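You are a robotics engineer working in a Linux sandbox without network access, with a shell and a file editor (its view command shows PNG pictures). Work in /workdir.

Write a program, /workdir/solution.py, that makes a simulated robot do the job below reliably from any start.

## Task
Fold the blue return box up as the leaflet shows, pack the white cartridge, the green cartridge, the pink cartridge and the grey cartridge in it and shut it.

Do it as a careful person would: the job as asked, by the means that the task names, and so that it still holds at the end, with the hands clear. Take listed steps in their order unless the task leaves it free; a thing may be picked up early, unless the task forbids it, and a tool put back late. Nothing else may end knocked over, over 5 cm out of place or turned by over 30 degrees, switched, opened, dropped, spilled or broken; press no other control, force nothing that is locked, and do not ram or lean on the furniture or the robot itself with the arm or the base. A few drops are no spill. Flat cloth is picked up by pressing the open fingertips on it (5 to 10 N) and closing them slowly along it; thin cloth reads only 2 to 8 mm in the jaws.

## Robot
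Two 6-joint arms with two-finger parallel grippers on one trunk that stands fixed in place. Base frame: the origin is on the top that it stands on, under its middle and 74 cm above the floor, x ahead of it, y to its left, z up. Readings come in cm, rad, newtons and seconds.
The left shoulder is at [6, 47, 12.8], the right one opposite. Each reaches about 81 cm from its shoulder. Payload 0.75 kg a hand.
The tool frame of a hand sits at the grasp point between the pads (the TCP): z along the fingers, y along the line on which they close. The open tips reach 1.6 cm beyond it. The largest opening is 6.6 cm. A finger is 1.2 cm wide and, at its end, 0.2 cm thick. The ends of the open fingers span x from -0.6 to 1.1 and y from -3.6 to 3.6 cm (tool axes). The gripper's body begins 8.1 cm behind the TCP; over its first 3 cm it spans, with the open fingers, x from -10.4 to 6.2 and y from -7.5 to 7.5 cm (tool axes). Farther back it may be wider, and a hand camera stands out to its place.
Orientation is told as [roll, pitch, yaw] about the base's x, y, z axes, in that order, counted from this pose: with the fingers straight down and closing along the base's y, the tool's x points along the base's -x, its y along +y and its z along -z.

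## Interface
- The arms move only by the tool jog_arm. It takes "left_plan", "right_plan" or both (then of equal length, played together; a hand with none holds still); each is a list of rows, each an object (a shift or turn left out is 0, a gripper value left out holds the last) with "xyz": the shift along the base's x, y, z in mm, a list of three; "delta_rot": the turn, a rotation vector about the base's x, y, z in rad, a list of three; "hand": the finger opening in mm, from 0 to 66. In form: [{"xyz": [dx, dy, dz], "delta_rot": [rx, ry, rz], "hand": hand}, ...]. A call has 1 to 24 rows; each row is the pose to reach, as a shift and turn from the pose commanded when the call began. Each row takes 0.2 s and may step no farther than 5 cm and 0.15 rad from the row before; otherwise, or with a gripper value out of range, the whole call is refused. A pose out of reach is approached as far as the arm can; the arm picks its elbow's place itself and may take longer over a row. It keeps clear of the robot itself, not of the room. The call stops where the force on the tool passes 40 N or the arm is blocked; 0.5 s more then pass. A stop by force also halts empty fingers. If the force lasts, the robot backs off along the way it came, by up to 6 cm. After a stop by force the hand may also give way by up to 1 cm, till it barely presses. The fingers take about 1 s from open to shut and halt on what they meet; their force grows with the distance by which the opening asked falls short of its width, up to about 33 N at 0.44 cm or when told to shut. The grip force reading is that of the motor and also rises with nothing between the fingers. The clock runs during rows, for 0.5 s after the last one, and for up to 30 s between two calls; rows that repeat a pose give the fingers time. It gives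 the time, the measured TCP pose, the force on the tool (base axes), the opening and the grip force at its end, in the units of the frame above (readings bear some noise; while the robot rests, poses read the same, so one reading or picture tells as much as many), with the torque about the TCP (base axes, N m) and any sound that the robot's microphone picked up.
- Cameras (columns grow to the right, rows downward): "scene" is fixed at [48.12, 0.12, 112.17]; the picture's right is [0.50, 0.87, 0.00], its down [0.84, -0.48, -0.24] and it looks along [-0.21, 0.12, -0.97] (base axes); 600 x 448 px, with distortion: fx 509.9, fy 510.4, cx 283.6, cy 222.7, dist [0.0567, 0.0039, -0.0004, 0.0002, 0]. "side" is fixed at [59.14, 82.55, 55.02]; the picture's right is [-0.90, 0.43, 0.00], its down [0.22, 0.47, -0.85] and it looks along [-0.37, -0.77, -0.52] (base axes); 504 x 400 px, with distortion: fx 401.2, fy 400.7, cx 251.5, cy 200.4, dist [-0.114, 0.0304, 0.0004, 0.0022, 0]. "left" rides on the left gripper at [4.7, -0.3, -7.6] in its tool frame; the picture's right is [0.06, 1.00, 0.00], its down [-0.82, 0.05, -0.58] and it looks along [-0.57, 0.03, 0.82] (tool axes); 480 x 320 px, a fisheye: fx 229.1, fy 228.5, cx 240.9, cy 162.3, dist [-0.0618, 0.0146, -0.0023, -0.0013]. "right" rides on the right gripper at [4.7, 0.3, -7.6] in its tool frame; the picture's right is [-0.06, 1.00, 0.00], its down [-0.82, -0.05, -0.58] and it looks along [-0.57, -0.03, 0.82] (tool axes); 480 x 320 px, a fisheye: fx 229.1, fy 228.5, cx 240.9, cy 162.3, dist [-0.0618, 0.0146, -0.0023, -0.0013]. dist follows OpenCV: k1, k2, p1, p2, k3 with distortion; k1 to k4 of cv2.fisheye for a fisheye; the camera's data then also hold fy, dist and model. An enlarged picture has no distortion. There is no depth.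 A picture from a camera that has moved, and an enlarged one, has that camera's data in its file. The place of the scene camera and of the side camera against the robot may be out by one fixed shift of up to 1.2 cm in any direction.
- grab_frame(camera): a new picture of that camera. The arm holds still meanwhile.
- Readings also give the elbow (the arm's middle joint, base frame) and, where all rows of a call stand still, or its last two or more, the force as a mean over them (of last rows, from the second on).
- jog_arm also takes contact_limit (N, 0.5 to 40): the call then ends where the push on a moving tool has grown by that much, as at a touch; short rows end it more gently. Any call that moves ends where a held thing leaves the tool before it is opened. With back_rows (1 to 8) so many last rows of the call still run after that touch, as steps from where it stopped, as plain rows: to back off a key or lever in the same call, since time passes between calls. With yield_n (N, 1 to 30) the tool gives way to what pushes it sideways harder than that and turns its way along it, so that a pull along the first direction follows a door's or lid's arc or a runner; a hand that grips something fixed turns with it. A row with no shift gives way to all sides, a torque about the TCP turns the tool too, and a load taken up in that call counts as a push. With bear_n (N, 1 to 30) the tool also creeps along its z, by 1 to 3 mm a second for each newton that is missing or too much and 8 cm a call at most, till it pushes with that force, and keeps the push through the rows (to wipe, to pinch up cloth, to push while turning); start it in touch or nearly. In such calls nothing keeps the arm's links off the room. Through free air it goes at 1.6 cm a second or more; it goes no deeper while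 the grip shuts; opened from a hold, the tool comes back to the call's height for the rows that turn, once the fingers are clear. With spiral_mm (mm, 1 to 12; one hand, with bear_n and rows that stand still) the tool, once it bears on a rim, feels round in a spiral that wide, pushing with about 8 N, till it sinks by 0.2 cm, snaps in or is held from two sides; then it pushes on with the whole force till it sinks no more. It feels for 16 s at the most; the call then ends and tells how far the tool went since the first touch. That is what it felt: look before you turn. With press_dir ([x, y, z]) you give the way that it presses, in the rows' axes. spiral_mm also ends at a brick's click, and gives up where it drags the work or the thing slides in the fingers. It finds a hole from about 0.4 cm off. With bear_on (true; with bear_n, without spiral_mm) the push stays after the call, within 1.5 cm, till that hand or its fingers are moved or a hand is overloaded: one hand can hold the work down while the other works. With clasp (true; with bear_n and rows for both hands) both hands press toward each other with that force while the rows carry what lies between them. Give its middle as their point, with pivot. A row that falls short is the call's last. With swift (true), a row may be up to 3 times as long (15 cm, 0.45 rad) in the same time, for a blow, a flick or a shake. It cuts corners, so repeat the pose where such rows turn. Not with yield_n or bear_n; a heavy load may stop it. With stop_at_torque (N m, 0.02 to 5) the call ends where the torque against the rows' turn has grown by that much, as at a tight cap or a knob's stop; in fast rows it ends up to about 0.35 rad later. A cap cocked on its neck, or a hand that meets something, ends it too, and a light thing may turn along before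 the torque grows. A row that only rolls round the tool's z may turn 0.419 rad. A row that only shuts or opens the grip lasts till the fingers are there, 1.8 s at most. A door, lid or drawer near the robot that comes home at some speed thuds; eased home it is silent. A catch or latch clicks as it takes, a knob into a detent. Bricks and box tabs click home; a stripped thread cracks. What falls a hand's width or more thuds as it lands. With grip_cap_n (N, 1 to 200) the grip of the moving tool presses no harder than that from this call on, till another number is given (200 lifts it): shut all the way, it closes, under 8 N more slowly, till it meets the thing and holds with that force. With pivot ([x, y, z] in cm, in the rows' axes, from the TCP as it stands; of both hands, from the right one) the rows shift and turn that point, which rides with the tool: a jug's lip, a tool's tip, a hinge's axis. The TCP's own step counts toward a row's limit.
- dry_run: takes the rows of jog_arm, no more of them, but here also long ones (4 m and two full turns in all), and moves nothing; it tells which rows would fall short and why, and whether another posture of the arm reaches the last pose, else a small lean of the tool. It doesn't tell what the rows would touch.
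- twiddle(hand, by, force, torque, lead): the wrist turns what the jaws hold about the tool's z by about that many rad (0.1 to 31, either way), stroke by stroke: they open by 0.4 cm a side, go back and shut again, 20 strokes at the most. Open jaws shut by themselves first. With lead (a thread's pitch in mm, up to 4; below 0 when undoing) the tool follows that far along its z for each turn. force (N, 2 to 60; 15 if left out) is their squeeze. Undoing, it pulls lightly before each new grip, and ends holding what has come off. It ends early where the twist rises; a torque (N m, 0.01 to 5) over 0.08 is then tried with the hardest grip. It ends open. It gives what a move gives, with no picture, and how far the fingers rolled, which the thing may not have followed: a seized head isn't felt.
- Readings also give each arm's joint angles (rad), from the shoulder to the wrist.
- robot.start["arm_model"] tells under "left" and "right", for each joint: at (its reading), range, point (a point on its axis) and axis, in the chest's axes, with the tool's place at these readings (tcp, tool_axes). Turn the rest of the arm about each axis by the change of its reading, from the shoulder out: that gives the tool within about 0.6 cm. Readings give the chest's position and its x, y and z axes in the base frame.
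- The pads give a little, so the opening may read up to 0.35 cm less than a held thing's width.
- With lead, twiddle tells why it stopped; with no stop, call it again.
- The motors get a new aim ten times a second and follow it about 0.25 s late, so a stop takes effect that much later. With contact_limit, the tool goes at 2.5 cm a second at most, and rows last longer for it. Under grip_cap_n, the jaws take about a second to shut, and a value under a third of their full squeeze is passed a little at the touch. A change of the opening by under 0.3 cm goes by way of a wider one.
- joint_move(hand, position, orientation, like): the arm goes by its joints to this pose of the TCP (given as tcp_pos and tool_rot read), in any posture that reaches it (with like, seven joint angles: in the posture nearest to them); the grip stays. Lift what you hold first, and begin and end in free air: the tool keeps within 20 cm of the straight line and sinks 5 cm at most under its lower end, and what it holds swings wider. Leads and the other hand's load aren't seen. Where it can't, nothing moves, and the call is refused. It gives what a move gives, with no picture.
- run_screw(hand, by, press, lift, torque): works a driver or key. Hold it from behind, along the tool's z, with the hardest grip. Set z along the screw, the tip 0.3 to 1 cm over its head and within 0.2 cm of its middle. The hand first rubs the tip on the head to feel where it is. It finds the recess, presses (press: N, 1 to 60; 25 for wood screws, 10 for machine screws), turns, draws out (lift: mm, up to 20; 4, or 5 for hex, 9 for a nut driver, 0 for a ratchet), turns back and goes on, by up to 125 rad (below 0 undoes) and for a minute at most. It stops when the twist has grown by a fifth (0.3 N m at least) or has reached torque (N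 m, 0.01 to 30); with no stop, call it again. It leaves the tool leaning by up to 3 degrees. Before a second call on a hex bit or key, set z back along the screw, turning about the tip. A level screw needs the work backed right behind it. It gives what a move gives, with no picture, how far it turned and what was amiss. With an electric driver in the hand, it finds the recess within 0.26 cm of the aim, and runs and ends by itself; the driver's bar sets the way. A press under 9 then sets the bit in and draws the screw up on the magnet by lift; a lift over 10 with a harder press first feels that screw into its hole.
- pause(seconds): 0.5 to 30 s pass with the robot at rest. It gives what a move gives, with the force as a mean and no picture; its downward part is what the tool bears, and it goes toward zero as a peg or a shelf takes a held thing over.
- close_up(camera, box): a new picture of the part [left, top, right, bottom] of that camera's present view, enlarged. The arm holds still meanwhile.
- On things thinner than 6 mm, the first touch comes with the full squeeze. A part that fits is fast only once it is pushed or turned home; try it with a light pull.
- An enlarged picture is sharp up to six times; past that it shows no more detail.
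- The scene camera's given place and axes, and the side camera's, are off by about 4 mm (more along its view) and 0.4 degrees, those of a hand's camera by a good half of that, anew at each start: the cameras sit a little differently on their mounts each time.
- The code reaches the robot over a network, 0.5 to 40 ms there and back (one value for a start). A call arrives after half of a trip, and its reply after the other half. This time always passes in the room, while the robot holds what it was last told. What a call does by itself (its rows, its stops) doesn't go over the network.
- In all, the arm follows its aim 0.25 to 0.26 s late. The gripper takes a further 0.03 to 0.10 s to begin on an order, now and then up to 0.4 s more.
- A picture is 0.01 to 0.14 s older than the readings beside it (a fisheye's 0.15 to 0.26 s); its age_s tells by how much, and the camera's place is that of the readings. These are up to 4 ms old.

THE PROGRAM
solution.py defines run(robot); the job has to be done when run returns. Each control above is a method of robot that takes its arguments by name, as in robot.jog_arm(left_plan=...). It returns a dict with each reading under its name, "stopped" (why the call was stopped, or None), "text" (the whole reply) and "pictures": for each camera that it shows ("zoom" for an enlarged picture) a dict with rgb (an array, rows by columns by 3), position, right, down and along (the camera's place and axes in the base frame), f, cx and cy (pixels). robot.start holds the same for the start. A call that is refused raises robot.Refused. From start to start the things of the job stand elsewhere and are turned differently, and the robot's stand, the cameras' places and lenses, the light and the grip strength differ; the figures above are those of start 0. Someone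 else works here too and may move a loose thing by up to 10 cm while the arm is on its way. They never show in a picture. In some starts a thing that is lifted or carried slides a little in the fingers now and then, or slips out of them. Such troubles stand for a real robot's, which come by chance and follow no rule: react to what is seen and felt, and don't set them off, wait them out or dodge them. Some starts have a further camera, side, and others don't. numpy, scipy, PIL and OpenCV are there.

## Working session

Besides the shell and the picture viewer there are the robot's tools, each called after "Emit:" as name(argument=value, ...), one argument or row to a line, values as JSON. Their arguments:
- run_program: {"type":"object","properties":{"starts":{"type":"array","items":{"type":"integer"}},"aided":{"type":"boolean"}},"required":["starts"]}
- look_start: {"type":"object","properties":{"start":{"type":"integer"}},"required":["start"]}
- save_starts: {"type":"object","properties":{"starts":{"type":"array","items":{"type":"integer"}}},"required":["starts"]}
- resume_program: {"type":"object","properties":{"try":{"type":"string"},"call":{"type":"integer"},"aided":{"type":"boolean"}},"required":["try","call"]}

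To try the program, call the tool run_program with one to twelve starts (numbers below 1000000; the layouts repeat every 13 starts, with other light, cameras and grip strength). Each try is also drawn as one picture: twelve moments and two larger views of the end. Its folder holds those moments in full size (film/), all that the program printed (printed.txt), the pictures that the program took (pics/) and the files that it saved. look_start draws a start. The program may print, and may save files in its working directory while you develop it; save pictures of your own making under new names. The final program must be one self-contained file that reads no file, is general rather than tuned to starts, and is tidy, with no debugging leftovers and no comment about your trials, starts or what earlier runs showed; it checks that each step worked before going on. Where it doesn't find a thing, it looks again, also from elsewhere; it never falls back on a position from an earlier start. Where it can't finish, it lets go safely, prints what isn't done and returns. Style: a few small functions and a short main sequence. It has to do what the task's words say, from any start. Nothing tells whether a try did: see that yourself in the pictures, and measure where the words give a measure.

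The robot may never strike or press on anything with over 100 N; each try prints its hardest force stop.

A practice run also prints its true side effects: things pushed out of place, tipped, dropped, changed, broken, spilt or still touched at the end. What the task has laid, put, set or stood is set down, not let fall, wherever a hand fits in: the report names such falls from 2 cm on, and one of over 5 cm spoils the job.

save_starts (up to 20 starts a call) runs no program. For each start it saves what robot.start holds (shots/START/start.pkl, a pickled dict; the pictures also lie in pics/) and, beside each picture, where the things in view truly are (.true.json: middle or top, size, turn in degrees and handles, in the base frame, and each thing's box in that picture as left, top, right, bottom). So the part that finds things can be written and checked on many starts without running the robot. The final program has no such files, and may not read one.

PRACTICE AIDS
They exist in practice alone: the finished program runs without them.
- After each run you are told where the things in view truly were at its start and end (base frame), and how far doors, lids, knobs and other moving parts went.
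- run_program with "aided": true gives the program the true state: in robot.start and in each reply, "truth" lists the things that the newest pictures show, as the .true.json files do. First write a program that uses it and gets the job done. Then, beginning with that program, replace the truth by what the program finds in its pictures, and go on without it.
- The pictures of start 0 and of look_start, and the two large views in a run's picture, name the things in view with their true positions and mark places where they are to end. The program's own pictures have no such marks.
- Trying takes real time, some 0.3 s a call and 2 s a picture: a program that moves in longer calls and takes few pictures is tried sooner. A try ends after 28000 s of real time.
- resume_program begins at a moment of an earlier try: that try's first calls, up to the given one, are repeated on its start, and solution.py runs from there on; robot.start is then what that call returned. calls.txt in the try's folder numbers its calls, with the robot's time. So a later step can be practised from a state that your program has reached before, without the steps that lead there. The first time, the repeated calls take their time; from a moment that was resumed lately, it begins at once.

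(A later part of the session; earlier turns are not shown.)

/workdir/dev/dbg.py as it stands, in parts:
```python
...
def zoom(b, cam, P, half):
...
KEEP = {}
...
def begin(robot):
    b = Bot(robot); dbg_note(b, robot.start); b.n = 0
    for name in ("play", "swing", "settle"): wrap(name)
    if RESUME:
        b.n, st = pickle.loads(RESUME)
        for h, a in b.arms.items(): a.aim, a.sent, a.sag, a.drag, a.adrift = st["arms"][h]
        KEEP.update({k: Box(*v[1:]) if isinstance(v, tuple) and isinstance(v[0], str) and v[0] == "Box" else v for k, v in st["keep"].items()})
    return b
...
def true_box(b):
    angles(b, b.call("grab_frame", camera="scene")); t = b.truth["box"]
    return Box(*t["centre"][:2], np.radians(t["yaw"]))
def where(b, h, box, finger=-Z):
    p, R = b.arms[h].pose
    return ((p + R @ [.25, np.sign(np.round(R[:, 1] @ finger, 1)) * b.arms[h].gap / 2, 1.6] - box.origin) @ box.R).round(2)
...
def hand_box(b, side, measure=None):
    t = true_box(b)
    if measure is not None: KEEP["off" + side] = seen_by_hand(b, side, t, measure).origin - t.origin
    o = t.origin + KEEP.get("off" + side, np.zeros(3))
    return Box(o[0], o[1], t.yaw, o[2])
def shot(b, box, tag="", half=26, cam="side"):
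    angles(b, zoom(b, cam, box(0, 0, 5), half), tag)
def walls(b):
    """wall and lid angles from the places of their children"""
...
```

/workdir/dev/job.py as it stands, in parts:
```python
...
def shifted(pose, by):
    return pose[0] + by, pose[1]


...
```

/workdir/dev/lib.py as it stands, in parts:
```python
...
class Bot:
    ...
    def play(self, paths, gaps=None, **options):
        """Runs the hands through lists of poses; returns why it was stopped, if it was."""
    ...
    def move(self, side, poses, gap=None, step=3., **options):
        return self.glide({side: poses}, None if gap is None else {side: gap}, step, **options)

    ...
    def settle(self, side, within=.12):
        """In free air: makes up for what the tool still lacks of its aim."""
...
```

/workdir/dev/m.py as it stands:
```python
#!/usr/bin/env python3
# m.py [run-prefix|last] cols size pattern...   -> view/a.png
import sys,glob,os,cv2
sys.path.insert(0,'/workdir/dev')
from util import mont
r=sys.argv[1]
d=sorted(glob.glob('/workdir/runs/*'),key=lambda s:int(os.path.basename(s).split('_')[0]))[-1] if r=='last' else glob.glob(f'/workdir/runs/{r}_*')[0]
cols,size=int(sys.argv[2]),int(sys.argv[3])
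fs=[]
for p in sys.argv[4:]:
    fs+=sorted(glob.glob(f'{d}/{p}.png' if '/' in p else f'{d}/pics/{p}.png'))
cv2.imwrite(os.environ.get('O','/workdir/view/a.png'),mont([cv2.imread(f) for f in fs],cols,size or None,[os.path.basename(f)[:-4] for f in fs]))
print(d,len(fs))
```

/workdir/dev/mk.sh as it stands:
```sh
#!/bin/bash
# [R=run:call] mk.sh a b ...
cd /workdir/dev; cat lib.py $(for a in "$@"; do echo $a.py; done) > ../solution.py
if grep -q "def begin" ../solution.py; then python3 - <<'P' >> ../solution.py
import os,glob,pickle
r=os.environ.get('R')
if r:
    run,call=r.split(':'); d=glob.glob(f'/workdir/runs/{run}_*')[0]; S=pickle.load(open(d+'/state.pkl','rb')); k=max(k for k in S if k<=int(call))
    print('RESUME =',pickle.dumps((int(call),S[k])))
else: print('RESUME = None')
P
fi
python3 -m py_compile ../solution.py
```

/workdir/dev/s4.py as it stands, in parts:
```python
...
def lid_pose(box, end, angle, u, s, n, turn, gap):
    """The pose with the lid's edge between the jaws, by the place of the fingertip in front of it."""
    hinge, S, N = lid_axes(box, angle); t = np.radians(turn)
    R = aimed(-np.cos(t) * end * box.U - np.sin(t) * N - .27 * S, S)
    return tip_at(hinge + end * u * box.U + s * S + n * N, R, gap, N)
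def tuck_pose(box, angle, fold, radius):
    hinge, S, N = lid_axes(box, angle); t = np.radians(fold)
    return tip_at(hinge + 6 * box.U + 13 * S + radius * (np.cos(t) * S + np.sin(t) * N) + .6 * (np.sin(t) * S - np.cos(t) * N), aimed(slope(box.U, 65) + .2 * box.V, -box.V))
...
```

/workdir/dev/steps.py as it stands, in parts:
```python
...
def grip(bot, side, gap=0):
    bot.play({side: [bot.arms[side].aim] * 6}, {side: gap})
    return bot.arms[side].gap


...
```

```bash
cd /workdir/dev; for f in model e19 e25 e33 e34 e36 e37 e39 e40 e41 e42 e43 e44; do echo "#### $f"; cat $f.py; done; cat z.sh
```

```text
#### model
CARD = 0.3
def box_panels():
    """name -> (parent, point on the crease, direction away from the crease, outline), all in the flat blank."""
    notch = [(1.1, -13.03), (.78, -12.25), (0, -11.93), (-.78, -12.25), (-1.1, -13.03)]
    def mirrored(half): return half + [(-u, v) for u, v in reversed(half)]
    panels = {
        "base": (None, (0, 0), (1, 0), mirrored([(10.8, -6.65), (10.8, 6.65)])),
        "front": ("base", (0, -6.65), (0, -1), [(-10.6, -13.03), (-10.6, -6.65), (10.6, -6.65), (10.6, -13.03)] + notch),
        "back": ("base", (0, 6.65), (0, 1), mirrored([(10.6, 6.65), (10.6, 13.03)])),
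        "lid": ("back", (0, 13.03), (0, 1), mirrored([(9.85, 13.03), (9.85, 26.05)])),
        "tuck": ("lid", (0, 26.0), (0, 1), mirrored([(9.45, 26.), (9.4, 30.), (8.85, 31.25), (7.5, 31.8)]))}
    ear = [(10.47, 7.), (16.45, 7.), (16.83, 7.35), (16.83, 11.2), (14.37, 12.56), (10.47, 12.84)]
    wing = [(9.73, 13.27), (10.7, 13.4), (11.6, 13.8), (12.95, 15.), (14.15, 16.8), (15.2, 18.8), (15.2, 23.5), (9.73, 25.4)]
    for s, k in ((1, "+"), (-1, "-")):
        for name, parent, u, outline in (
                ("outer", "base", 10.8, [(10.8, -6.83), (17.2, -6.83), (17.2, 6.83), (10.8, 6.83)]),
                ("top", "outer" + k, 17.13, [(17.13, -6.4), (17.77, -6.4), (17.77, 6.4), (17.13, 6.4)]),
                ("inner", "top" + k, 17.77, [(17.77, -6.4), (24.05, -6.1), (24.05, 6.1), (17.77, 6.4)]),
                ("back ear", "back", 10.47, ear),
                ("front ear", "front", 10.47, [(u, -v) for u, v in ear]),
                ("wing", "lid", 9.73, wing)):
            panels[name + k] = (parent, (s * u, 0), (s, 0), [(s * a, b) for a, b in outline])
    return panels
PANELS = box_panels()
def panel_frames(angles):
    """name -> (R, t) that takes a point of the flat blank to its place in the box's frame (angles in degrees)."""
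    out = {"base": (np.eye(3), np.zeros(3))}
    for name, (parent, at, away, _) in PANELS.items():
        if parent:
            R, t = out[parent]; c = np.array([*at, CARD / 2])
            Q = rot(np.cross([*away, 0], Z) * np.radians(angles.get(name, 0)))
            out[name] = (R @ Q, t + R @ (c - Q @ c))
    return out
def project(pic, X):
    d = np.asarray(X, float) - pic["position"]
    x, y, z = d @ pic["right"], d @ pic["down"], d @ pic["along"]
    if pic.get("model") == "fisheye":
        r = np.hypot(x, y) + 1e-9; t = np.arctan2(r, z); k = pic["dist"]
        t = t * (1 + k[0] * t**2 + k[1] * t**4 + k[2] * t**6 + k[3] * t**8)
        a, b = x / r * t, y / r * t
    else:
        z = np.maximum(z, 1e-3); a, b = x / z, y / z
        if "dist" in pic:
            k1, k2, p1, p2, k3 = pic["dist"]; r2 = a * a + b * b; s = 1 + r2 * (k1 + r2 * (k2 + r2 * k3))
            a, b = a * s + 2 * p1 * a * b + p2 * (r2 + 2 * a * a), b * s + p1 * (r2 + 2 * b * b) + 2 * p2 * a * b
    return np.stack([pic["f"] * a + pic["cx"], pic.get("fy", pic["f"]) * b + pic["cy"]], -1)
def sample(img, uv):
    uv = np.asarray(uv, np.float32); flat = uv.reshape(-1, uv.shape[-2], 2) if uv.ndim > 2 else uv[None]
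    out = cv2.remap(img, flat[..., 0], flat[..., 1], cv2.INTER_LINEAR)
    return out.reshape(uv.shape[:-1] + img.shape[2:])
def blueness(rgb):
    rgb = rgb.astype(np.float32)
    return (rgb[..., 2] - rgb[..., 0]) / (rgb[..., 2] + rgb[..., 0] + 12)
def place(pose):
    x, y, a = pose
    return rot(Z * a), np.array([x, y, 0.])
def outline_points(names, spacing=.5):
    """Points on the free edges of the flat blank's panels and their outward normals."""
    polys = {n: np.array(p[3], np.float32) for n, p in PANELS.items()}
    P, N = [], []
    for n in names:
        poly = polys[n]; sign = np.sign(cv2.contourArea(poly, True))
        for a, b in zip(poly, np.roll(poly, -1, 0)):
            L = np.linalg.norm(b - a); out = sign * np.array([b[1] - a[1], a[0] - b[0]]) / L
            for t in (np.arange(max(1, int(L / spacing))) + .5) / max(1, int(L / spacing)):
                p = a + t * (b - a)
                if all(cv2.pointPolygonTest(o, tuple(map(float, p + .6 * out)), False) < 0 for o in polys.values()):
                    P.append([*p, CARD]); N.append([*out, 0])
    return np.array(P), np.array(N)
def find_edges(pic, X, N, reach):
    """Where the blue ends on the table, searched across the projected points: pixels, normals, which were found."""
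    uv = project(pic, X); t = project(pic, X + .05 * np.cross(Z, N)) - uv
    n = np.stack([t[:, 1], -t[:, 0]], 1); n /= np.linalg.norm(n, axis=1, keepdims=True) + 1e-9
    n *= np.sign(((project(pic, X + .05 * N) - uv) * n).sum(1))[:, None]
    s = np.arange(-reach - 3, reach + 3.01, .5)
    line = sample(pic["rgb"].astype(np.float32), uv[:, None] + s[None, :, None] * n[:, None])
    blue = blueness(line); diff = line[..., 2] - line[..., 0]; bright = line[..., 0]
    step = (blue[:, :-12] > .22) & (blue[:, 12:] < .1) & (bright[:, 12:] > bright[:, :-12] + 10)
    drop = (diff[:, 4:-8] - diff[:, 8:-4]) * step * (1 - .3 * np.abs(s[6:-6]) / reach)
    k = drop.argmax(1); i = np.arange(len(k)); found = drop[i, k] > 8
    w = np.maximum(drop - .5 * drop[i, k][:, None], 0) * (np.abs(np.arange(drop.shape[1]) - k[:, None]) < 5)
    at = (w * s[6:-6]).sum(1) / (w.sum(1) + 1e-9)
    return uv + at[:, None] * n, n, found
def fit_outline(pics, world, x0, P, N, reaches, prior=None):
    """Adjusts x so that the outline, placed by world(x) -> (R, t), lies on the blue's edge."""
    x = np.array(x0, float); share = 0
    for reach in reaches:
        R, t = world(x); seen = [find_edges(p, P @ R.T + t, N @ R.T, reach) for p in pics]
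        def res(y):
            R, t = world(y)
            r = [((project(p, P[ok] @ R.T + t) - e[ok]) * n[ok]).sum(1) for p, (e, n, ok) in zip(pics, seen)]
            return np.concatenate(r + ([] if prior is None else [(y - x0) / prior]))
        if sum(ok.sum() for _, _, ok in seen) < 12: return x, 0
        sol = least_squares(res, x, loss="cauchy", f_scale=max(.7, reach / 6), max_nfev=15); x = sol.x
        share = (np.abs(sol.fun) < 1.2).sum()
    return x, share
def find_blank(pic):
    """The flat blank's (x, y, yaw) from a picture of the whole table."""
    cell = .5; xs = np.arange(-30, 75, cell); ys = np.arange(-60, 60, cell)
    grid = np.stack([*np.meshgrid(xs, ys, indexing="ij"), np.full((len(xs), len(ys)), CARD)], -1)
    rgb = sample(pic["rgb"], project(pic, grid)); blue = blueness(rgb)
    top = np.where(blue > .25, 1, np.where(rgb[..., 0] > 90, -1, -.1)).astype(np.float32)
    best = (-1e9,)
    for yaw in np.radians(np.arange(0, 360, 4)):
        mask = np.zeros((141, 141), np.float32)
        for *_, poly in PANELS.values():
            cv2.fillPoly(mask, [np.round((np.array(poly) @ rot(Z * yaw)[:2, :2].T / cell + 70)[:, ::-1]).astype(np.int32)], 1)
        score = cv2.matchTemplate(top, 2 * mask - cv2.dilate(mask, np.ones((9, 9))), cv2.TM_CCORR)
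        i, j = np.unravel_index(score.argmax(), score.shape)
        best = max(best, (score[i, j] / mask.sum(), xs[i + 70], ys[j + 70], yaw))
    return fit_outline([pic], place, best[1:], *outline_points(PANELS), (8, 4, 3)) + (best[0],)
#### e19
def wall_up(b, wall):
    arm = b.arms[L]; box = hand_box(b, L); U, V = box.U, box.V
    R = aimed(slope(-U, 33) + (wall < 0) * .12 * wall * V, wall * V); v = wall * 9.4
    b.swing(L, tip_at(box(19, v, 12), R, OPEN), True)
    b.move(L, [tip_at(box(18, v, 3), R, OPEN)], gap=OPEN); b.settle(L)
    box = hand_box(b, L, PANELS if wall > 0 else None)
    pry(b, L, box(16.83, v, 0), -U, R); peek(b, L, "pried", box)
    b.move(L, [shifted(arm.aim, 5 * U + .5 * Z)], step=1)
    box = hand_box(b, L); U, V = box.U, box.V
    G = ear_grip(box, wall, 0); R = G[1]; tip = G[0] + 1.6 * R[:, 2]
    T = lambda du, z, g: tip_at(tip * [1, 1, 0] + du * U + (z + box.origin[2]) * Z, R, g)
    b.move(L, [T(8, 2, 4)], gap=4); b.move(L, [T(7, .9, 4)]); b.settle(L); peek(b, L, "pre", box)
    b.move(L, [T(.6, .8, 4)], step=.8); peek(b, L, "in", box)
    b.play({L: line(arm.aim, G, rows=6) + [G] * 2}, {L: np.r_[np.linspace(3.4, 0, 6), 0, 0]}); peek(b, L, "grip", box); print(arm.gap)
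    VERBOSE[0] = True
    for a in (0, 35, 70, 105, 140):
        b.play({L: [ear_grip(box, wall, t) for t in range(a + 5, min(a + 36, 171), 5)]}); shot(b, box, f"{a + 35} gap {arm.gap}")
    b.play({L: [ear_grip(box, wall, t) for t in range(165, 89, -5)]}); peek(b, L, "back", box)
    b.play({L: [arm.aim] * 3}, {L: 3})
    b.move(L, [shifted(arm.aim, 7 * U + 3 * Z), shifted(arm.aim, 10 * U + 8 * Z)]); shot(b, box)
    VERBOSE[0] = False
def run(robot):
    b = begin(robot)
    square_up(b, true_box(b))
    wall_up(b, 1)
    wall_up(b, -1)
#### e25
def wall_up(b, wall):
    arm = b.arms[L]; box = hand_box(b, L); U, V = box.U, box.V
    R = aimed(slope(-U, 33) + (wall < 0) * .15 * wall * V, wall * V); v = wall * 9.4
    b.swing(L, tip_at(box(19, v, 12), R, OPEN), True)
    b.move(L, [tip_at(box(18, v, 3), R, OPEN)], gap=OPEN); b.settle(L)
    box = hand_box(b, L, PANELS if wall > 0 else None)
    pry(b, L, box(16.83, v, 0), -U, R); peek(b, L, "pried", box)
    b.move(L, [shifted(arm.aim, 5 * U + .5 * Z)], step=1)
    box = hand_box(b, L); U, V = box.U, box.V
    G = ear_grip(box, wall, 0); R = G[1]; tip = G[0] + 1.6 * R[:, 2]
    T = lambda du, z, g: tip_at(tip * [1, 1, 0] + du * U + (z + box.origin[2]) * Z, R, g)
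    b.move(L, [T(8, 2, 4)], gap=4); b.move(L, [T(7, .9, 4)]); b.settle(L)
    b.move(L, [T(.6, .8, 4)], step=.8)
    b.play({L: line(arm.aim, G, rows=6) + [G] * 2}, {L: np.r_[np.linspace(3.4, 0, 6), 0, 0]}); peek(b, L, "grip", box); print(arm.gap)
    b.play({L: [ear_grip(box, wall, t) for t in range(5, 156, 5)]}); show(b, L)
    if wall < 0:
        b.play({L: [arm.aim] * 8}, bear_n=18, press_dir=DOWN); show(b, L)
    walls(b)
    b.play({L: [ear_grip(box, wall, t) for t in range(150, 89, -5)]})
    b.play({L: [arm.aim] * 3}, {L: 3})
    b.move(L, [shifted(arm.aim, 7 * U + 3 * Z), shifted(arm.aim, 10 * U + 8 * Z)]); walls(b)
def hold_front(b):
    box = hand_box(b, Rt); arm = b.arms[Rt]
    G = box(-4, -6.65, 4), aimed(-Z, -box.U)
    b.move(Rt, [shifted(arm.aim, 12 * Z), backed(G, 9), backed(G, 5)], gap=5); b.settle(Rt)
    b.move(Rt, [G], step=1); print(grip(b, Rt)); walls(b)
def raise_end(b, side, end):
    box = hand_box(b, side); U, V = end * box.U, box.V; arm = b.arms[side]
    R = aimed(slope(-U, 33), -V); W = lambda *a: wall_pose(box, end, *a)
    b.swing(side, tip_at(box(end * 25, 0, 12), R, OPEN))
    b.move(side, [tip_at(box(end * 25, 0, 3), R, OPEN)], gap=OPEN); b.settle(side)
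    pry(b, side, box(end * 24.05, 0, 0), -U, R); peek(b, side, "pried", box)
    b.move(side, [shifted(arm.aim, 6 * U + .5 * Z)], step=1)
    box = hand_box(b, side)
    b.move(side, [W(26, 3, 36, 6.6)], gap=6.6); b.move(side, [W(25.5, 1.1, 36, 6.6)]); b.settle(side)
    arc = lambda a: (10.8 + 8.2 * np.cos(np.radians(a)), .15 + 8.2 * np.sin(np.radians(a)), 36, 6.6)
    follow(b, side, [(25.5, 1.1, 36, 6.6), (22, .9, 36, 6.6), arc(5), arc(30), arc(55), arc(75), arc(92)], W); walls(b)
    follow(b, side, [arc(92), arc(65), (20, 4, 36, 6.6), (24, 5, 36, 6.6)], W); walls(b)
def run(robot):
    b = begin(robot)
    square_up(b, true_box(b))
    wall_up(b, 1)
    wall_up(b, -1)
    hold_front(b)
    box = hand_box(b, L)
    b.move(L, [tip_at(box(20, -10, 7), aimed(slope(-box.U, 38), Z))], gap=0); b.settle(L)
    push_ears(b, L, box, 1); b.move(L, [shifted(b.arms[L].aim, 9 * Z + 4 * box.U)]); walls(b)
    raise_end(b, L, 1)
    box = true_box(b); p, R = b.arms[Rt].aim; Q = rot(Z * (np.pi / 2 - box.yaw))
    b.glide({Rt: [(np.array([27, 0, .3]) + Q @ (p - box.origin), Q @ R)], L: [shifted(b.arms[L].aim, 17 * Y + 4 * Z)]}, step=1); walls(b)
    grip(b, Rt, 4); b.move(Rt, [shifted(b.arms[Rt].aim, 8 * Z), shifted(b.arms[Rt].aim, 10 * Z - 20 * Y)]); walls(b)
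#### e33
def hold_front(b, side, end):
    box = hand_box(b, side); arm = b.arms[side]
    G = box(end * 3, -6.65, 4), aimed(-Z, end * box.U)
    b.move(side, [shifted(arm.aim, 10 * Z)]); b.swing(side, backed(G, 11))
    b.move(side, [backed(G, 5)], gap=5); b.settle(side)
    b.move(side, [G], step=1); print(grip(b, side)); walls(b)
def on_ears(box, v, z):
    R = aimed(slope(box.U, 12), Z)
    return box(-11.7, v, z) - R @ [1.2, 0, -.9], R
def run(robot):
    b = bot = begin(robot); arm = b.arms[L]; right = b.arms[Rt]
    hold_front(b, L, 1)
    box = hand_box(b, Rt)
    b.swing(Rt, tip_at(box(-20, -10, 9), aimed(slope(box.U, 38), Z)), True)
    b.move(Rt, [tip_at(box(-20, -10, 5), aimed(slope(box.U, 38), Z))], gap=0); b.settle(Rt)
    push_ears(b, Rt, box, -1); walls(b)
    box = hand_box(b, Rt)
    b.move(Rt, [shifted(on_ears(box, 2, 9), -7 * box.U), on_ears(box, 3.3, 9)], gap=6); b.settle(Rt); shot(b, box, "over")
    press(b, {Rt: on_ears(box, 3.3, 7.7)}, 2); shot(b, box, "on"); show(b, Rt)
    b.play({Rt: line(right.aim, shifted(right.aim, -3.3 * box.V - .5 * Z), step=.4)}, bear_n=3, press_dir=DOWN); shot(b, box, "drag"); show(b, Rt)
    b.play({Rt: [right.aim] * 5}, bear_n=6, press_dir=DOWN, bear_on=True); walls(b)
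    grip(b, L, 4); b.move(L, [shifted(arm.aim, 12 * Z)]); walls(b); shot(b, box, "free")
#### e34
def run(robot):
    b = bot = begin(robot); arm = b.arms[L]; right = b.arms[Rt]
    box = hand_box(b, Rt)
    b.play({Rt: line(right.aim, shifted(right.aim, -1.8 * box.V - .4 * Z), step=.3)}, bear_n=3, press_dir=DOWN); show(b, Rt); walls(b)
    b.play({Rt: [right.aim] * 6}, bear_n=7, press_dir=DOWN, bear_on=True); walls(b)
    grip(b, L, 4); b.move(L, [shifted(arm.aim, 12 * Z)]); walls(b); shot(b, box, "free"); zoom(b, Rt, box(-11, 0, 5), 9)
    box = hand_box(b, L); U, V = box.U, box.V
    W = lambda *a: wall_pose(box, 1, *a)
    def look(tag):
        r = b.call("grab_frame", camera="side")
        angles(b, r, f"{tag} A{where(b, L, box, -box.U)} F{arm.force} g{arm.gap} {b.last['left_finger_force']}")
    b.swing(L, W(27, 12, 35, 1)); b.move(L, [W(26, 3.5, 35, 1)], gap=1); b.settle(L); shot(b, box, "ready")
#### e36
def run(robot):
    b = bot = begin(robot); arm = b.arms[L]; right = b.arms[Rt]
    box = hand_box(b, L); U, V = box.U, box.V
    def look(tag):
        r = b.call("grab_frame", camera="side")
        angles(b, r, f"{tag} A{where(b, L, box, Z)} F{arm.force}")
    for wall, R in ((-1, aimed(-Z, -V)), (1, aimed(slope(V, 55), -V))):
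        T = lambda u, v, z=3.3: tip_at(box(u, wall * v, z), R)
        b.move(L, [T(14.5, 2.2, 12), T(14.5, 2.2, 8)], gap=0); b.settle(L)
        b.move(L, [T(14.5, 2.2), T(10.5, 2.4), T(8.3, 3.3), T(7, 4.4)], step=1); look("4.4")
        b.move(L, [T(6.7, 5.)], step=.5); look("5")
        b.move(L, [T(6.7, 5.4)], step=.5); look("5.4"); shot(b, box, half=16)
        b.move(L, [T(7.5, 3.5), T(10, 2), T(12.5, 1.5), T(12.5, 1.5, 10)], step=1.5); walls(b)
#### e37
def run(robot):
    b = bot = begin(robot); arm = b.arms[L]; right = b.arms[Rt]
    box = hand_box(b, L); U, V = box.U, box.V
    W = lambda *a: wall_pose(box, 1, *a)
    def look(tag):
        r = b.call("grab_frame", camera="side")
        angles(b, r, f"{tag} A{where(b, L, box, -box.U)} F{arm.force} g{arm.gap} {b.last['left_finger_force']}")
    b.move(L, [shifted(arm.aim, -1.5 * V), shifted(arm.aim, -2.5 * V + 6 * Z), shifted(arm.aim, -2.5 * V + 10 * Z)], step=1.5); walls(b)
    b.swing(L, W(27, 12, 35, 1)); b.move(L, [W(26, 3.6, 35, 1)], gap=1); b.settle(L); shot(b, box, "ready")
    follow(b, L, [(26, 3.6, 35, 1), (20, 3.7, 35, 1.2), (17.9, 3.8, 35, 4.3), (14, 3.9, 35, 5.5), (11.5, 3.7, 35, 5.5)], W); look("35")
    last = (11.5, 3.7, 35, 5.5)
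    for k in ((11.4, 3.7, 55, 4.6), (11.9, 4.5, 75, 4.2), (12., 4.3, 85, 3.9), (12, 3.5, 90, 3.6), (11.8, 2.5, 90, 3), (11.5, 2, 90, 2.3), (11.2, 2, 90, 1.4)):
        follow(b, L, [last, k], W, 4); last = k; look(str(k))
        if arm.pose[0][2] - arm.aim[0][2] > 1.3: break
    else:
        grip(b, L); look("shut")
    walls(b); shot(b, box)
#### e39
def run(robot):
    b = bot = begin(robot); arm = b.arms[L]; right = b.arms[Rt]
    grip(b, L)
    b.move(Rt, [shifted(right.aim, 4 * Z), shifted(right.aim, 8 * Z - 8 * Y)]); walls(b)
    box = true_box(b); p, R = arm.aim; Q = rot(Z * (np.pi / 2 - box.yaw))
    b.glide({L: [(np.array([28, 3, .2]) + Q @ (p - box.origin), Q @ R)]}, step=1)
    b.play({L: [arm.aim] * 5}, bear_n=7, press_dir=DOWN, bear_on=True); box = walls(b)
    b.swing(Rt, tip_at(box(-17, -2, 14), aimed(-Z, -box.V))); b.move(Rt, [tip_at(box(-17, -2, 9), aimed(-Z, -box.V))], gap=0); b.settle(Rt)
    box = hand_box(b, Rt, ["inner-", "outer-"]); shot(b, box, cam="scene")
    crease_ears(b, Rt, box, -1); shot(b, box, cam="scene")
    raise_end(b, Rt, -1); shot(b, box, cam="scene")
    roll_end(b, Rt, -1); shot(b, box, cam="scene")
#### e40
def run(robot):
    b = bot = begin(robot); arm = b.arms[L]; right = b.arms[Rt]
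    b.move(Rt, [shifted(right.aim, 5 * Z - 20 * Y)]); box = walls(b)
    p, R = arm.aim; Q = rot(Z * (np.pi / 2 - box.yaw))
    b.glide({L: [(np.array([26, 3, .2]) + Q @ (p - box.origin), Q @ R)]}, step=1)
    grip(b, L, 3); b.move(L, [shifted(arm.aim, 10 * Z)]); press_home(b, L, 1)
    b.move(L, [shifted(arm.aim, 5 * Z + 10 * X + 30 * Y)]); box = walls(b)
    for name, u, v in (("grey", -1.7, 3.2), ("pink", 4.7, 3.2), ("green", -4.7, -2.2), ("white", 1.7, -2.2)):
        pack(b, name, u, v)
    box = walls(b)
    R = aimed(slope(-box.U, 25), Z); T = lambda u, v, z: tip_at(box(u, v, z), R)
    b.move(L, [shifted(arm.aim, 5 * Z + 20 * Y)], gap=0); b.swing(L, T(20, 0, 17), True); walls(b)
    b.move(L, [T(20, 12, 17), T(8, 11, 18)])
    for v, z in ((7, 18), (5, 17.5), (3, 17), (1, 16)):
        b.move(L, [T(8, v, z)], step=.5); walls(b)
    b.move(L, [T(8, 11, 18)], step=1); walls(b)
#### e41
def run(robot):
    b = bot = begin(robot); arm = b.arms[Rt]
    box = hand_box(b, Rt); U, V = box.U, box.V
    def look(tag):
        r = b.call("grab_frame", camera="scene")
        angles(b, r, f"{tag} A{where(b, Rt, box, box.U)} F{arm.force} g{arm.gap}")
    grip(b, Rt); look("shut")
    for g in (1.0, 1.3, 1.8, 2.5):
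        b.play({Rt: [arm.aim] * 4}, {Rt: g}); look(f"g{g}")
    zoom(b, Rt, box(-10.4, 0, 1), 6)
    grip(b, Rt); look("shut")
    b.play({Rt: [arm.aim] * 6}, bear_n=10, press_dir=DOWN); look("bear")
    for g in (1.0, 1.3, 1.8, 2.5):
        b.play({Rt: [arm.aim] * 4}, {Rt: g}); look(f"g{g}")
    zoom(b, Rt, box(-10.4, 0, 1), 6)
#### e42
def run(robot):
    b = bot = begin(robot); side = Rt; arm = b.arms[side]
    box = hand_box(b, side); U, V = box.U, box.V
    def look(tag):
        r = b.call("grab_frame", camera=side)
        angles(b, r, f"{tag} A{where(b, side, box, box.U)} F{arm.force} g{arm.gap} {b.last['right_finger_force']} " + str([t["now"] for t in r["truth"] if "left wall top" in t["name"] or "left inner" in t["name"]]))
    b.play({side: [arm.aim] * 5}, {side: .92}); look("g.92")
    for k in range(4):
        b.move(side, [shifted(arm.aim, -.4 * Z)], step=.1); look("down")
    b.play({side: [arm.aim] * 5}, {side: 0}); look("shut")
    grip(b, side, 2.5); look("open")
    b.move(side, [shifted(arm.aim, 9 * Z)]); look("up")
    R = aimed(-Z, -U); T = lambda z: tip_at(box(-10.4, -1, z), R, finger=Z)
    b.move(side, [T(9)], gap=3); b.settle(side)
    b.move(side, [T(7.6)]); look("over")
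    b.play({side: [arm.aim] * 8}, bear_n=6, press_dir=DOWN); look("6N")
    b.play({side: [arm.aim] * 8}, bear_n=14, press_dir=DOWN); look("14N")
    b.move(side, [shifted(arm.aim, 6 * Z)]); walls(b)
#### e43
def run(robot):
    b = bot = begin(robot); left = b.arms[L]; right = b.arms[Rt]
    hold_front(b, L, 1, 15); box = true_box(b)
    new = Box(29, -1, np.pi / 2); p, R = left.aim; Q = new.R @ box.R.T
    b.move(L, [(new.origin + Q @ (p - box.origin), Q @ R)], step=.8)
    b.play({L: [left.aim] * 7}, bear_n=14, press_dir=DOWN, bear_on=True); walls(b)
    fold_wing(b, Rt, -1); box = true_box(b)
    P = lambda *k: lid_pose(box, -1, -6, *k)
    follow(b, Rt, [(7.3, 9.3, .6, 0, 1.1), (7.3, 9, 3, 0, 4.8), (13, 9, 3, 0, 4.8)], P); walls(b)
#### e44
def run(robot):
    b = bot = begin(robot); left = b.arms[L]; right = b.arms[Rt]
    b.move(Rt, [shifted(right.aim, -6 * Y + 8 * Z)])
    grip(b, L, 4); b.move(L, [shifted(left.aim, 9 * Z), shifted(left.aim, 14 * Z + 20 * Y)])
    hold_front(b, Rt, -1, 15)
    b.play({Rt: [right.aim] * 7}, bear_n=14, press_dir=DOWN, bear_on=True)
    fold_wing(b, L, 1); box = true_box(b)
    KEEP["box"] = box
    P = lambda a: lid_pose(box, 1, a, 7.3, 9.3, .45, 0, .7)
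    b.play({L: [P(a) for a in range(-4, 23, 2)]}); walls(b)
    grip(b, Rt, 4); b.move(Rt, [shifted(right.aim, 6 * Z - 2 * box.V), shifted(right.aim, 18 * Z - 8 * box.V - 5 * box.U)], gap=0); walls(b)
    b.play({L: [P(a) for a in range(24, 47, 2)]}); walls(b); shot(b, box, cam="scene")
    b.move(Rt, [tuck_pose(box, 46, -35, 4.5)]); b.settle(Rt); shot(b, box, cam="scene")
    for f in (-35, 5, 45, 85):
        b.play({Rt: [tuck_pose(box, 46, k, 4.2) for k in range(f + 5, f + 41, 5)]}); walls(b)
    shot(b, box, cam="scene")
#!/bin/bash
# z.sh N cols size : montage of last N zoom pictures of the last run
cd /workdir; d=$(ls -d runs/* | tail -1); dev/m.py last $2 $3 $(ls $d/pics | grep "${4:-zoom}.png" | tail -$1 | sed 's/.png//')
```

```bash
cd /workdir; tail -60 runs/060_start0/printed.txt | cut -c1-260; tail -50 runs/060_start0/calls.txt | cut -c1-200
```

```text
510  left lid wing=96 t+=82 o+=90 right lid wing=1 i+=97 be+=90 t-=80 be-=90 lid=-1 [([29.5, -1.6, 0.2], 91.0, 0)]
0.24
520  F=89 i+=97 i-=99 t+=82 o+=90 t-=80 o-=90 B=84 be+=90 be-=90 [([31.1, -1.5, 0.2], 91.0, 0)]
529 WALLS F=89@89 right lid wing=3@85 i+=97 i-=99 t+=82 o+=90 be+=90@128 t-=80 o-=90 B=84@84 [31.2, -1.5, 0.2] 91.0 0
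532 WALLS F=90@89 right lid wing=24@95 be+=90@132 t+=82 i+=97 i-=99 o+=90 t-=80 o-=90 B=88@87 [31.3, -1.3, 0.2] 90.0 0
535 WALLS F=90@89 right lid wing=46@99 t+=82 be+=90@133 i+=97 i-=99 o+=90 t-=80 o-=90 B=88@89 [31.3, -1.3, 0.2] 90.0 0
538 WALLS F=90@89 right lid wing=69@100 t+=82 be+=90@133 o+=90 i+=97 i-=99 t-=80 o-=90 B=88@89 [31.3, -1.3, 0.2] 90.0 0
541 WALLS F=90@91 right lid wing=96@99 t+=82 be+=90@132 o+=90 i+=97 i-=99 lid=2@89 t-=80 o-=90 [31.4, -1.3, 0.2] 90.0 0
544 WALLS F=90@91 right lid wing=125@95 lid=-3@87 t+=82 be+=90@132 i+=97 i-=99 o+=90 t-=80 [31.4, -1.3, 0.2] 90.0 0
547 WALLS F=90@91 right lid wing=133@91 lid=-4@83 i+=97 t+=82 i-=99 o+=90 t-=80 o-=90 [31.4, -1.3, 0.2] 90.0 0
550 WALLS F=90@91 right lid wing=168@85 lid=-2@83 i+=97 i-=99 t+=82 o+=90 t-=80 o-=90 [31.4, -1.3, 0.2] 90.0 0
0.58
553 WALLS F=90@91 right lid wing=172@84 lid=-2@83 i+=97 i-=99 t+=82 o+=90 t-=80 o-=90 [31.4, -1.3, 0.2] 90.0 0
555  F=90 right lid wing=172 lid=-2 i+=97 i-=99 t+=82 o+=90 t-=80 o-=90 [([31.4, -1.3, 0.2], 90.0, 0)]
556  F=90 right lid wing=172 lid=-2 i+=97 i-=99 t+=82 o+=90 t-=80 o-=90 [([31.4, -1.3, 0.2], 90.0, 0)]
  ! 557 the right forearm leant on something, up to 5 N
559 WALLS F=91@91 right lid wing=172@99 lid=12@97 t+=82 tuck flap=-17 i+=97 i-=99 be+=90@133 o+=90 t-=80 [31.5, -1.1, 0.3] 89.0 1
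  ! 560 the right forearm leant on something, up to 5 N
  ! 561 right hand out of reach, approached as far as the arm can: row 6 (row 6: the arm is stretched; short by 4.5 cm and 0.035 rad)
563 WALLS F=84@97 right lid wing=172@85 t+=82 lid=36@84 tuck flap=-3 be+=90@106 i+=97 o+=90 i-=99 t-=80 fe+=90@116 [35.7, -2.9, 5.2] 86.0 22
  ! 564 the right forearm leant on something, up to 4 N
566 WALLS F=84@97 right lid wing=172@91 t+=82 lid=49@90 i+=97 o+=90 be+=90@110 fe+=90@118 tuck flap=-17 i-=99 t-=80 [36.3, -3.8, 5.2] 84.0 24
567  F=84 right lid wing=172 t+=82 lid=49 i+=97 o+=90 be+=90 fe+=90 tuck flap=-17 i-=99 [([36.3, -3.8, 5.2], 84.0, 24)]
STOP 568 stopped in row 4 (right hand): the force on the tool passed its limit at 40 N (the readings are from after the stop); the commanded pose is now the measured one
  ! 568 the right forearm leant on something, up to 6 N
  ! 568 stops so far: 1, the hardest at 40 N
569  F=84 right lid wing=172 t+=82 lid=43 fe+=90 i+=97 be+=90 tuck flap=-27 o+=90 i-=99 t-=80 [([35.4, -3.8, 3.4], 86.0, 15)]
STOP 570 stopped in row 4 (right hand): the force on the tool passed its limit at 40 N (the readings are from after the stop); the commanded pose is now the measured one
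  ! 570 the right forearm leant on something, up to 5 N
  ! 570 stops so far: 2, the hardest at 40 N
572 WALLS F=84@90 right lid wing=172@100 t+=82 lid=38@98 fe+=90@125 tuck flap=-34 be+=90@124 i+=97 o+=90 i-=99 [34.4, -3.5, 2.2] 88.0 9
STOP 573 stopped in row 4 (right hand): the force on the tool passed its limit at 40 N (the readings are from after the stop); the commanded pose is now the measured one
  ! 573 the right forearm leant on something, up to 5 N
  ! 573 stops so far: 3, the hardest at 40 N
575 WALLS F=84@88 right lid wing=172@107 t+=82 lid=45@104 i+=97 o+=90 fe+=90@120 be+=90@121 tuck flap=-21 i-=99 t-=80 [33.6, -2.9, 2.6] 96.0 6
STOP 576 stopped in row 5 (right hand): the force on the tool passed its limit at 40 N (the readings are from after the stop); the commanded pose is now the measured one
  ! 576 stops so far: 4, the hardest at 40 N
578 WALLS F=86@88 right lid wing=172@110 t+=82 lid=44@107 i+=97 o+=90 fe+=90@121 be+=90@123 tuck flap=-21 i-=99 t-=80 [33.8, -2.6, 2.4] 103.0 4
STOP 579 stopped in row 4 (right hand): the force on the tool passed its limit at 40 N (the readings are from after the stop); the commanded pose is now the measured one
  ! 579 stops so far: 5, the hardest at 40 N
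581 WALLS F=89@87 right lid wing=172@111 t+=82 lid=42@110 i+=97 o+=90 fe+=90@124 tuck flap=-18 be+=90@124 i-=100 t-=80 [33.6, -2.3, 1.9] 108.0 4
582  F=89 right lid wing=172 t+=82 lid=42 i+=97 o+=90 fe+=90 tuck flap=-18 be+=90 fe-=90 i-=100 [([33.6, -2.3, 1.9], 108.0, 4)]
533 594.1 s jog_arm
534 594.1 s grab_frame
535 594.1 s grab_frame
536 595.5 s jog_arm
537 595.5 s grab_frame
538 595.6 s grab_frame
539 596.9 s jog_arm
540 597.0 s grab_frame
541 597.0 s grab_frame
542 598.3 s jog_arm
543 598.4 s grab_frame
544 598.4 s grab_frame
545 599.8 s jog_arm
546 599.8 s grab_frame
547 599.8 s grab_frame
548 601.2 s jog_arm
549 601.2 s grab_frame
550 601.2 s grab_frame
551 603.2 s jog_arm
552 603.2 s grab_frame
553 603.3 s grab_frame
554 603.3 s grab_frame
555 603.4 s close_up
556 603.4 s grab_frame
557 606.7 s jog_arm
558 606.8 s grab_frame
559 606.8 s grab_frame
560 609.0 s jog_arm
561 610.8 s jog_arm
562 610.8 s grab_frame
563 610.9 s grab_frame
564 613.8 s jog_arm
565 613.8 s grab_frame
566 613.9 s grab_frame
567 613.9 s close_up
568 615.1 s jog_arm
569 615.1 s close_up
570 616.3 s jog_arm
571 616.4 s grab_frame
572 616.4 s grab_frame
573 617.7 s jog_arm
574 617.8 s grab_frame
575 617.8 s grab_frame
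576 619.2 s jog_arm
577 619.2 s grab_frame
578 619.2 s grab_frame
579 620.5 s jog_arm
580 620.5 s grab_frame
581 620.5 s grab_frame
582 620.6 s close_up
```

```bash
cd /workdir; cat > dev/e45.py <<'E'
def run(robot):
    b = bot = begin(robot); left = b.arms[L]; right = b.arms[Rt]
    box = true_box(b); KEEP["box"] = box
    P = lambda a: lid_pose(box, 1, a, 7.3, 9.3, .45, 0, .7)
    grip(b, Rt, 4); b.move(Rt, [shifted(right.aim, 6 * Z - 1 * box.V), shifted(right.aim, 14 * Z - 8 * box.V - 8 * box.U)]); walls(b)
    b.move(Rt, [shifted(right.aim, 4 * Z - 8 * box.U)], gap=0)
    b.play({L: [P(a) for a in range(-4, 23, 2)]}); walls(b)
    b.play({L: [P(a) for a in range(24, 47, 2)]}); walls(b); shot(b, box, cam="scene"); shot(b, box, cam="side")
    box = hand_box(b, Rt)
    b.move(Rt, [shifted(tuck_pose(box, 46, -35, 4.5), 4 * Z - 8 * box.U), tuck_pose(box, 46, -35, 4.5)]); b.settle(Rt); shot(b, box, cam="scene"); shot(b, box, cam="side")
    for f in (-35, 5, 45, 85):
        b.play({Rt: [tuck_pose(box, 46, k, 4.2) for k in range(f + 5, f + 41, 5)]}); walls(b)
    shot(b, box, cam="scene"); shot(b, box, cam="side")
E
R=060:556 dev/mk.sh model job steps dbg s4 e45
```

```text
(no output)
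```

Emit:
resume_program(
  try="runs/060_start0",
  call=556,
  aided=true,
)

```text
start 0: the program ran to its end; ended at 630 s after 37 calls; force stops 0; side effects: filter box lid is still touched; filter box flap is still touched; filter box right dust is still touched; picture: runs/061_start0/film.png
truly, at the start (base frame, cm): blue return box middle [26.3, -10.1, 0.2], turned 69.0 degrees; white cartridge middle [33.4, 44.7, 1.5], turned 168.0 degrees; blue return box inside top [26.0, -9.9, 0.3], turned 69.0 degrees; green cartridge middle [31.7, 38.2, 1.5], turned 162.0 degrees; pink cartridge middle [30.0, 31.8, 1.5], turned 168.0 degrees; grey cartridge middle [28.3, 25.3, 1.5], turned 162.0 degrees; blue return box left front ear middle [30.5, -26.1, 0.2], turned to -0.0 degrees (shut 90.0, open 0.0); small filter tray middle [30.8, 35.0, 0.6], turned 165.0 degrees; blue return box left inner wall middle [18.9, -29.6, 0.2], turned to 0.0 degrees (shut 90.0, open 0.0); blue return box left wall top middle [20.1, -26.4, 0.2], turned to 0.0 degrees (shut 90.0, open 0.0); blue return box left outer wall middle [21.3, -23.2, 0.2], turned to 0.0 degrees (shut 90.0, open 0.0); blue return box front wall middle [35.5, -13.6, 0.2], turned to 0.0 degrees (shut 90.0, open 0.0); blue return box left back ear middle [12.5, -19.2, 0.2], turned to 0.0 degrees (shut 90.0, open 0.0); blue return box right inner wall middle [33.8, 9.5, 0.2], turned to 0.0 degrees (shut 90.0, open 0.0)
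truly, at the end (base frame, cm): blue return box middle [30.3, -1.2, 0.2], turned 88.0 degrees; white cartridge middle [31.7, 0.6, 1.4], turned -179.0 degrees; blue return box inside top [29.9, -1.2, 0.3], turned 88.0 degrees; green cartridge middle [32.8, -6.2, 1.4], turned 178.0 degrees; pink cartridge middle [27.1, 3.6, 1.4], turned 179.0 degrees; grey cartridge middle [27.2, -3.0, 1.4], turned 180.0 degrees; blue return box right wall top middle [30.8, 9.3, 6.5], turned to 82.0 degrees (shut 90.0, open 0.0); blue return box tuck flap middle [34.9, -1.4, 12.2], turned to 105.0 degrees (shut 90.0, open 0.0); blue return box front wall middle [36.9, -1.5, 3.3], turned to 90.0 degrees (shut 90.0, open 0.0); blue return box lid middle [28.8, -1.1, 10.6], turned to 48.7 degrees (shut 90.0, open 0.0); blue return box right inner wall middle [30.7, 8.9, 3.4], turned to 97.3 degrees (shut 90.0, open 0.0); blue return box right outer wall middle [30.8, 9.7, 3.3], turned to 89.6 degrees (shut 90.0, open 0.0); blue return box right front ear middle [34.4, 9.2, 3.2], turned to 89.6 degrees (shut 90.0, open 0.0); blue return box back wall middle [23.7, -0.9, 3.3], turned to 91.2 degrees (shut 90.0, open 0.0); blue return box left front ear middle [33.5, -11.8, 3.2], turned to 89.6 degrees (shut 90.0, open 0.0); blue return box left wall top middle [29.8, -11.7, 6.5], turned to 80.5 degrees (shut 90.0, open 0.0)
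truly, parts that move: blue return box left front ear turns from 90 (shut) to 0 (open) degrees: -0 at the start, -0 to 89.6 on the way, 89.6 at the end; blue return box left inner wall turns from 90 (shut) to 0 (open) degrees: 0 at the start, 0 to 98.8 on the way, 98.8 at the end; blue return box left wall top turns from 90 (shut) to 0 (open) degrees: 0 at the start, 0 to 80.5 on the way, 80.5 at the end; blue return box left outer wall turns from 90 (shut) to 0 (open) degrees: 0 at the start, 0 to 89.6 on the way, 89.6 at the end; blue return box front wall turns from 90 (shut) to 0 (open) degrees: 0 at the start, 0 to 90 on the way, 90 at the end; blue return box left back ear turns from 90 (shut) to 0 (open) degrees: 0 at the start, 0 to 89.5 on the way, 89.5 at the end; blue return box right inner wall turns from 90 (shut) to 0 (open) degrees: 0 at the start, 0 to 97.3 on the way, 97.3 at the end; blue return box left lid wing turns from 90 (shut) to 0 (open) degrees: 95.9 at the start, 95.7 to 95.9 on the way, 95.7 at the end
557  F=90 right lid wing=172 lid=-2 fe+=90 fe-=90 i+=97 i-=99 t+=82 o+=90 [([31.3, -1.4, 0.2], 90.0, 0)]
561 WALLS right lid wing=172@85 lid=-0@84 t+=82 i+=97 o+=90 B=84@84 fe+=90@135 F=90@91 left lid wing=96@94 [31.0, -1.3, 0.2] 90.0 0
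565 WALLS right lid wing=172@102 lid=17@101 t+=82 i+=97 o+=90 fe+=90@134 B=91@92 F=90@89 left lid wing=96@111 [30.9, -1.1, 0.4] 88.0 2
568 WALLS right lid wing=172@115 t+=82 lid=43@113 i+=97 o+=90 fe+=90@134 B=91@91 F=90@91 left lid wing=96@124 t-=80 [31.0, -1.2, 0.2] 89.0 0
569  right lid wing=172 t+=82 lid=43 i+=97 o+=90 fe+=90 B=91 F=90 left lid wing=96 [([31.0, -1.2, 0.2], 89.0, 0)]
571  t+=82 lid=43 i+=97 o+=90 fe+=90 B=91 F=90 left lid wing=96 t-=80 [([31.0, -1.2, 0.2], 89.0, 0)]
572  t+=82 lid=43 i+=97 o+=90 fe+=90 B=91 F=90 left lid wing=96 t-=80 [([31.0, -1.2, 0.2], 89.0, 0)]
578  right lid wing=172 t+=82 lid=43 i+=97 o+=90 fe+=90 B=91 F=90 left lid wing=96 [([31.0, -1.2, 0.3], 89.0, 1)]
579  t+=82 lid=43 i+=97 o+=90 fe+=90 B=91 F=90 left lid wing=96 t-=80 [([31.0, -1.2, 0.3], 89.0, 1)]
  ! 580 right hand out of reach, approached as far as the arm can: row 4 (row 4: the arm is stretched; short by 0.5 cm and 0.0 rad)
582 WALLS t+=82 lid=43@114 i+=97 o+=90 fe+=90@134 B=91@93 F=90@89 left lid wing=96@125 t-=80 [31.0, -1.2, 0.3] 89.0 1
  ! 583 right hand out of reach, approached as far as the arm can: row 1 (row 1: the arm is stretched; short by 1.9 cm and 0.017 rad)
585 WALLS t+=82 lid=43@114 i+=97 o+=90 fe+=90@134 B=91@93 F=90@89 left lid wing=96@125 t-=80 [31.0, -1.2, 0.3] 89.0 1
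  ! 586 right hand out of reach, approached as far as the arm can: row 1 (row 1: the arm is stretched; short by 1.2 cm and 0.0 rad)
588 WALLS tuck flap=12 t+=82 lid=46@115 i+=97 o+=90 fe+=90@134 F=90@89 B=91@92 left lid wing=96@127 t-=80 [30.9, -1.0, 0.3] 89.0 2
591 WALLS t+=82 tuck flap=105 F=90@91 lid=49@116 i+=97 o+=90 fe+=90@134 B=91@91 left lid wing=96@127 fe-=90@135 [30.3, -1.2, 0.2] 88.0 0
592  right lid wing=172 t+=82 tuck flap=105 F=90 lid=49 i+=97 o+=90 fe+=90 B=91 left lid wing=96 [([30.3, -1.2, 0.2], 88.0, 0)]
593  t+=82 tuck flap=105 F=90 lid=49 i+=97 o+=90 fe+=90 B=91 left lid wing=96 fe-=90 [([30.3, -1.2, 0.2], 88.0, 0)]
```

```bash
cd /workdir; dev/z.sh 6 3 520
```

```text
/workdir/runs/061_start0 6
```

View /workdir/view/a.png

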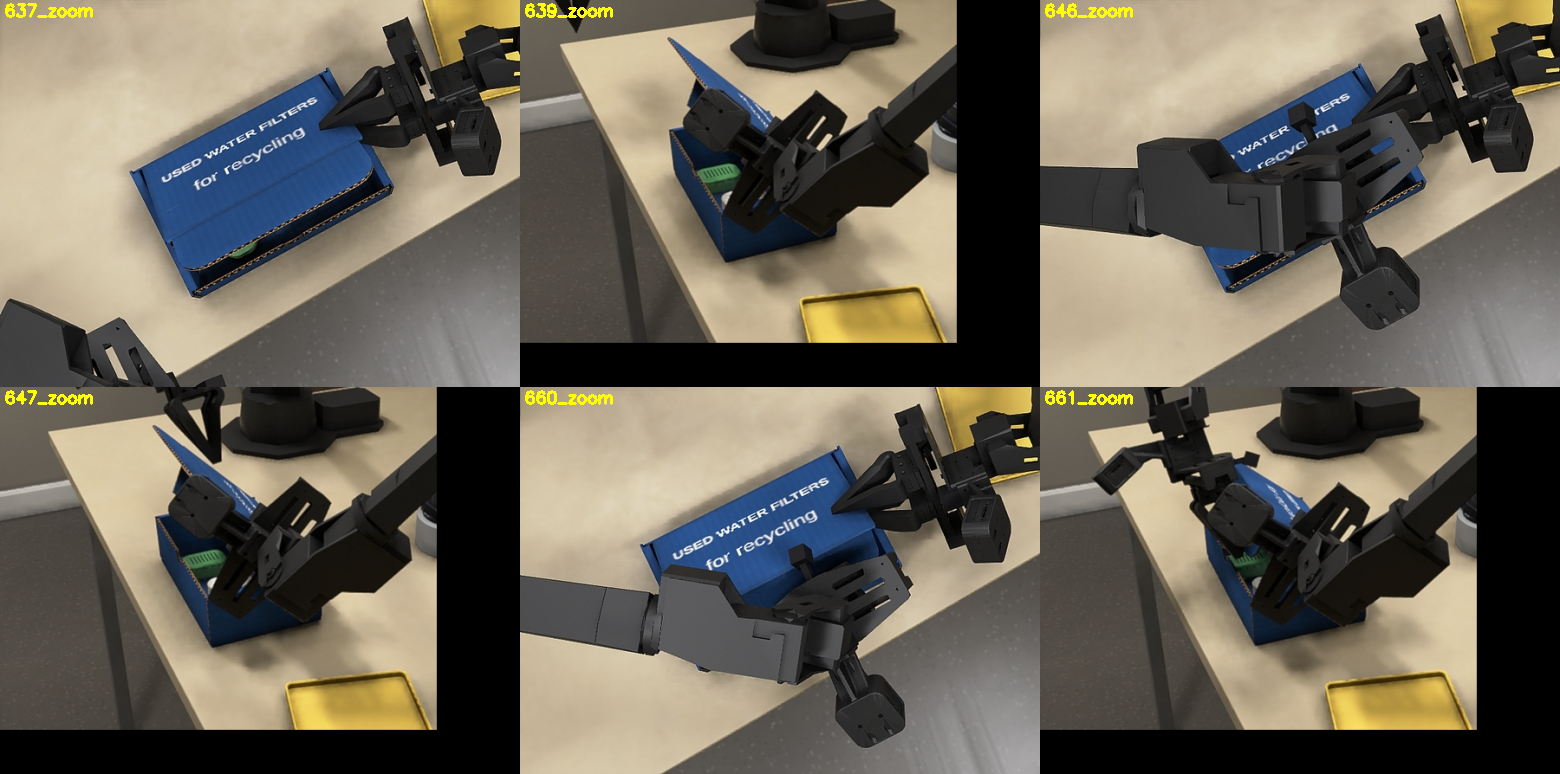

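```bash
cd /workdir; cat > dev/e46.py <<'E'
def run(robot):
    b = bot = begin(robot); left = b.arms[L]; right = b.arms[Rt]
    box = KEEP["box"]; rb = hand_box(b, Rt)
    P = lambda a: lid_pose(box, 1, a, 7.3, 9.3, .45, 0, .7)
    print(where(b, Rt, rb), where(b, L, rb), right.force, left.force)
    b.play({Rt: [tuck_pose(rb, 46, k, 4.2) for k in (128, 132, 136)]}); walls(b); print(where(b, Rt, rb), where(b, L, rb), right.force, left.force)
    for a0 in (46, 52, 58):
        b.play({L: [P(a) for a in range(a0 + 2, a0 + 7, 2)], Rt: [tuck_pose(rb, a, 136, 4.2) for a in range(a0 + 2, a0 + 7, 2)]}); walls(b); print(where(b, Rt, rb), where(b, L, rb), right.force, left.force)
    shot(b, box, cam="scene"); shot(b, box, cam="side"); zoom(b, L, box(5, -6, 6), 8)
    b.play({L: [P(a) for a in range(66, 73, 2)]}); walls(b); print(where(b, Rt, rb), where(b, L, rb), right.force, left.force)
    shot(b, box, cam="scene"); shot(b, box, cam="side"); zoom(b, L, box(5, -6, 6), 8)
E
R=061:593 dev/mk.sh model job steps dbg s4 e46
```

```text
(no output)
```

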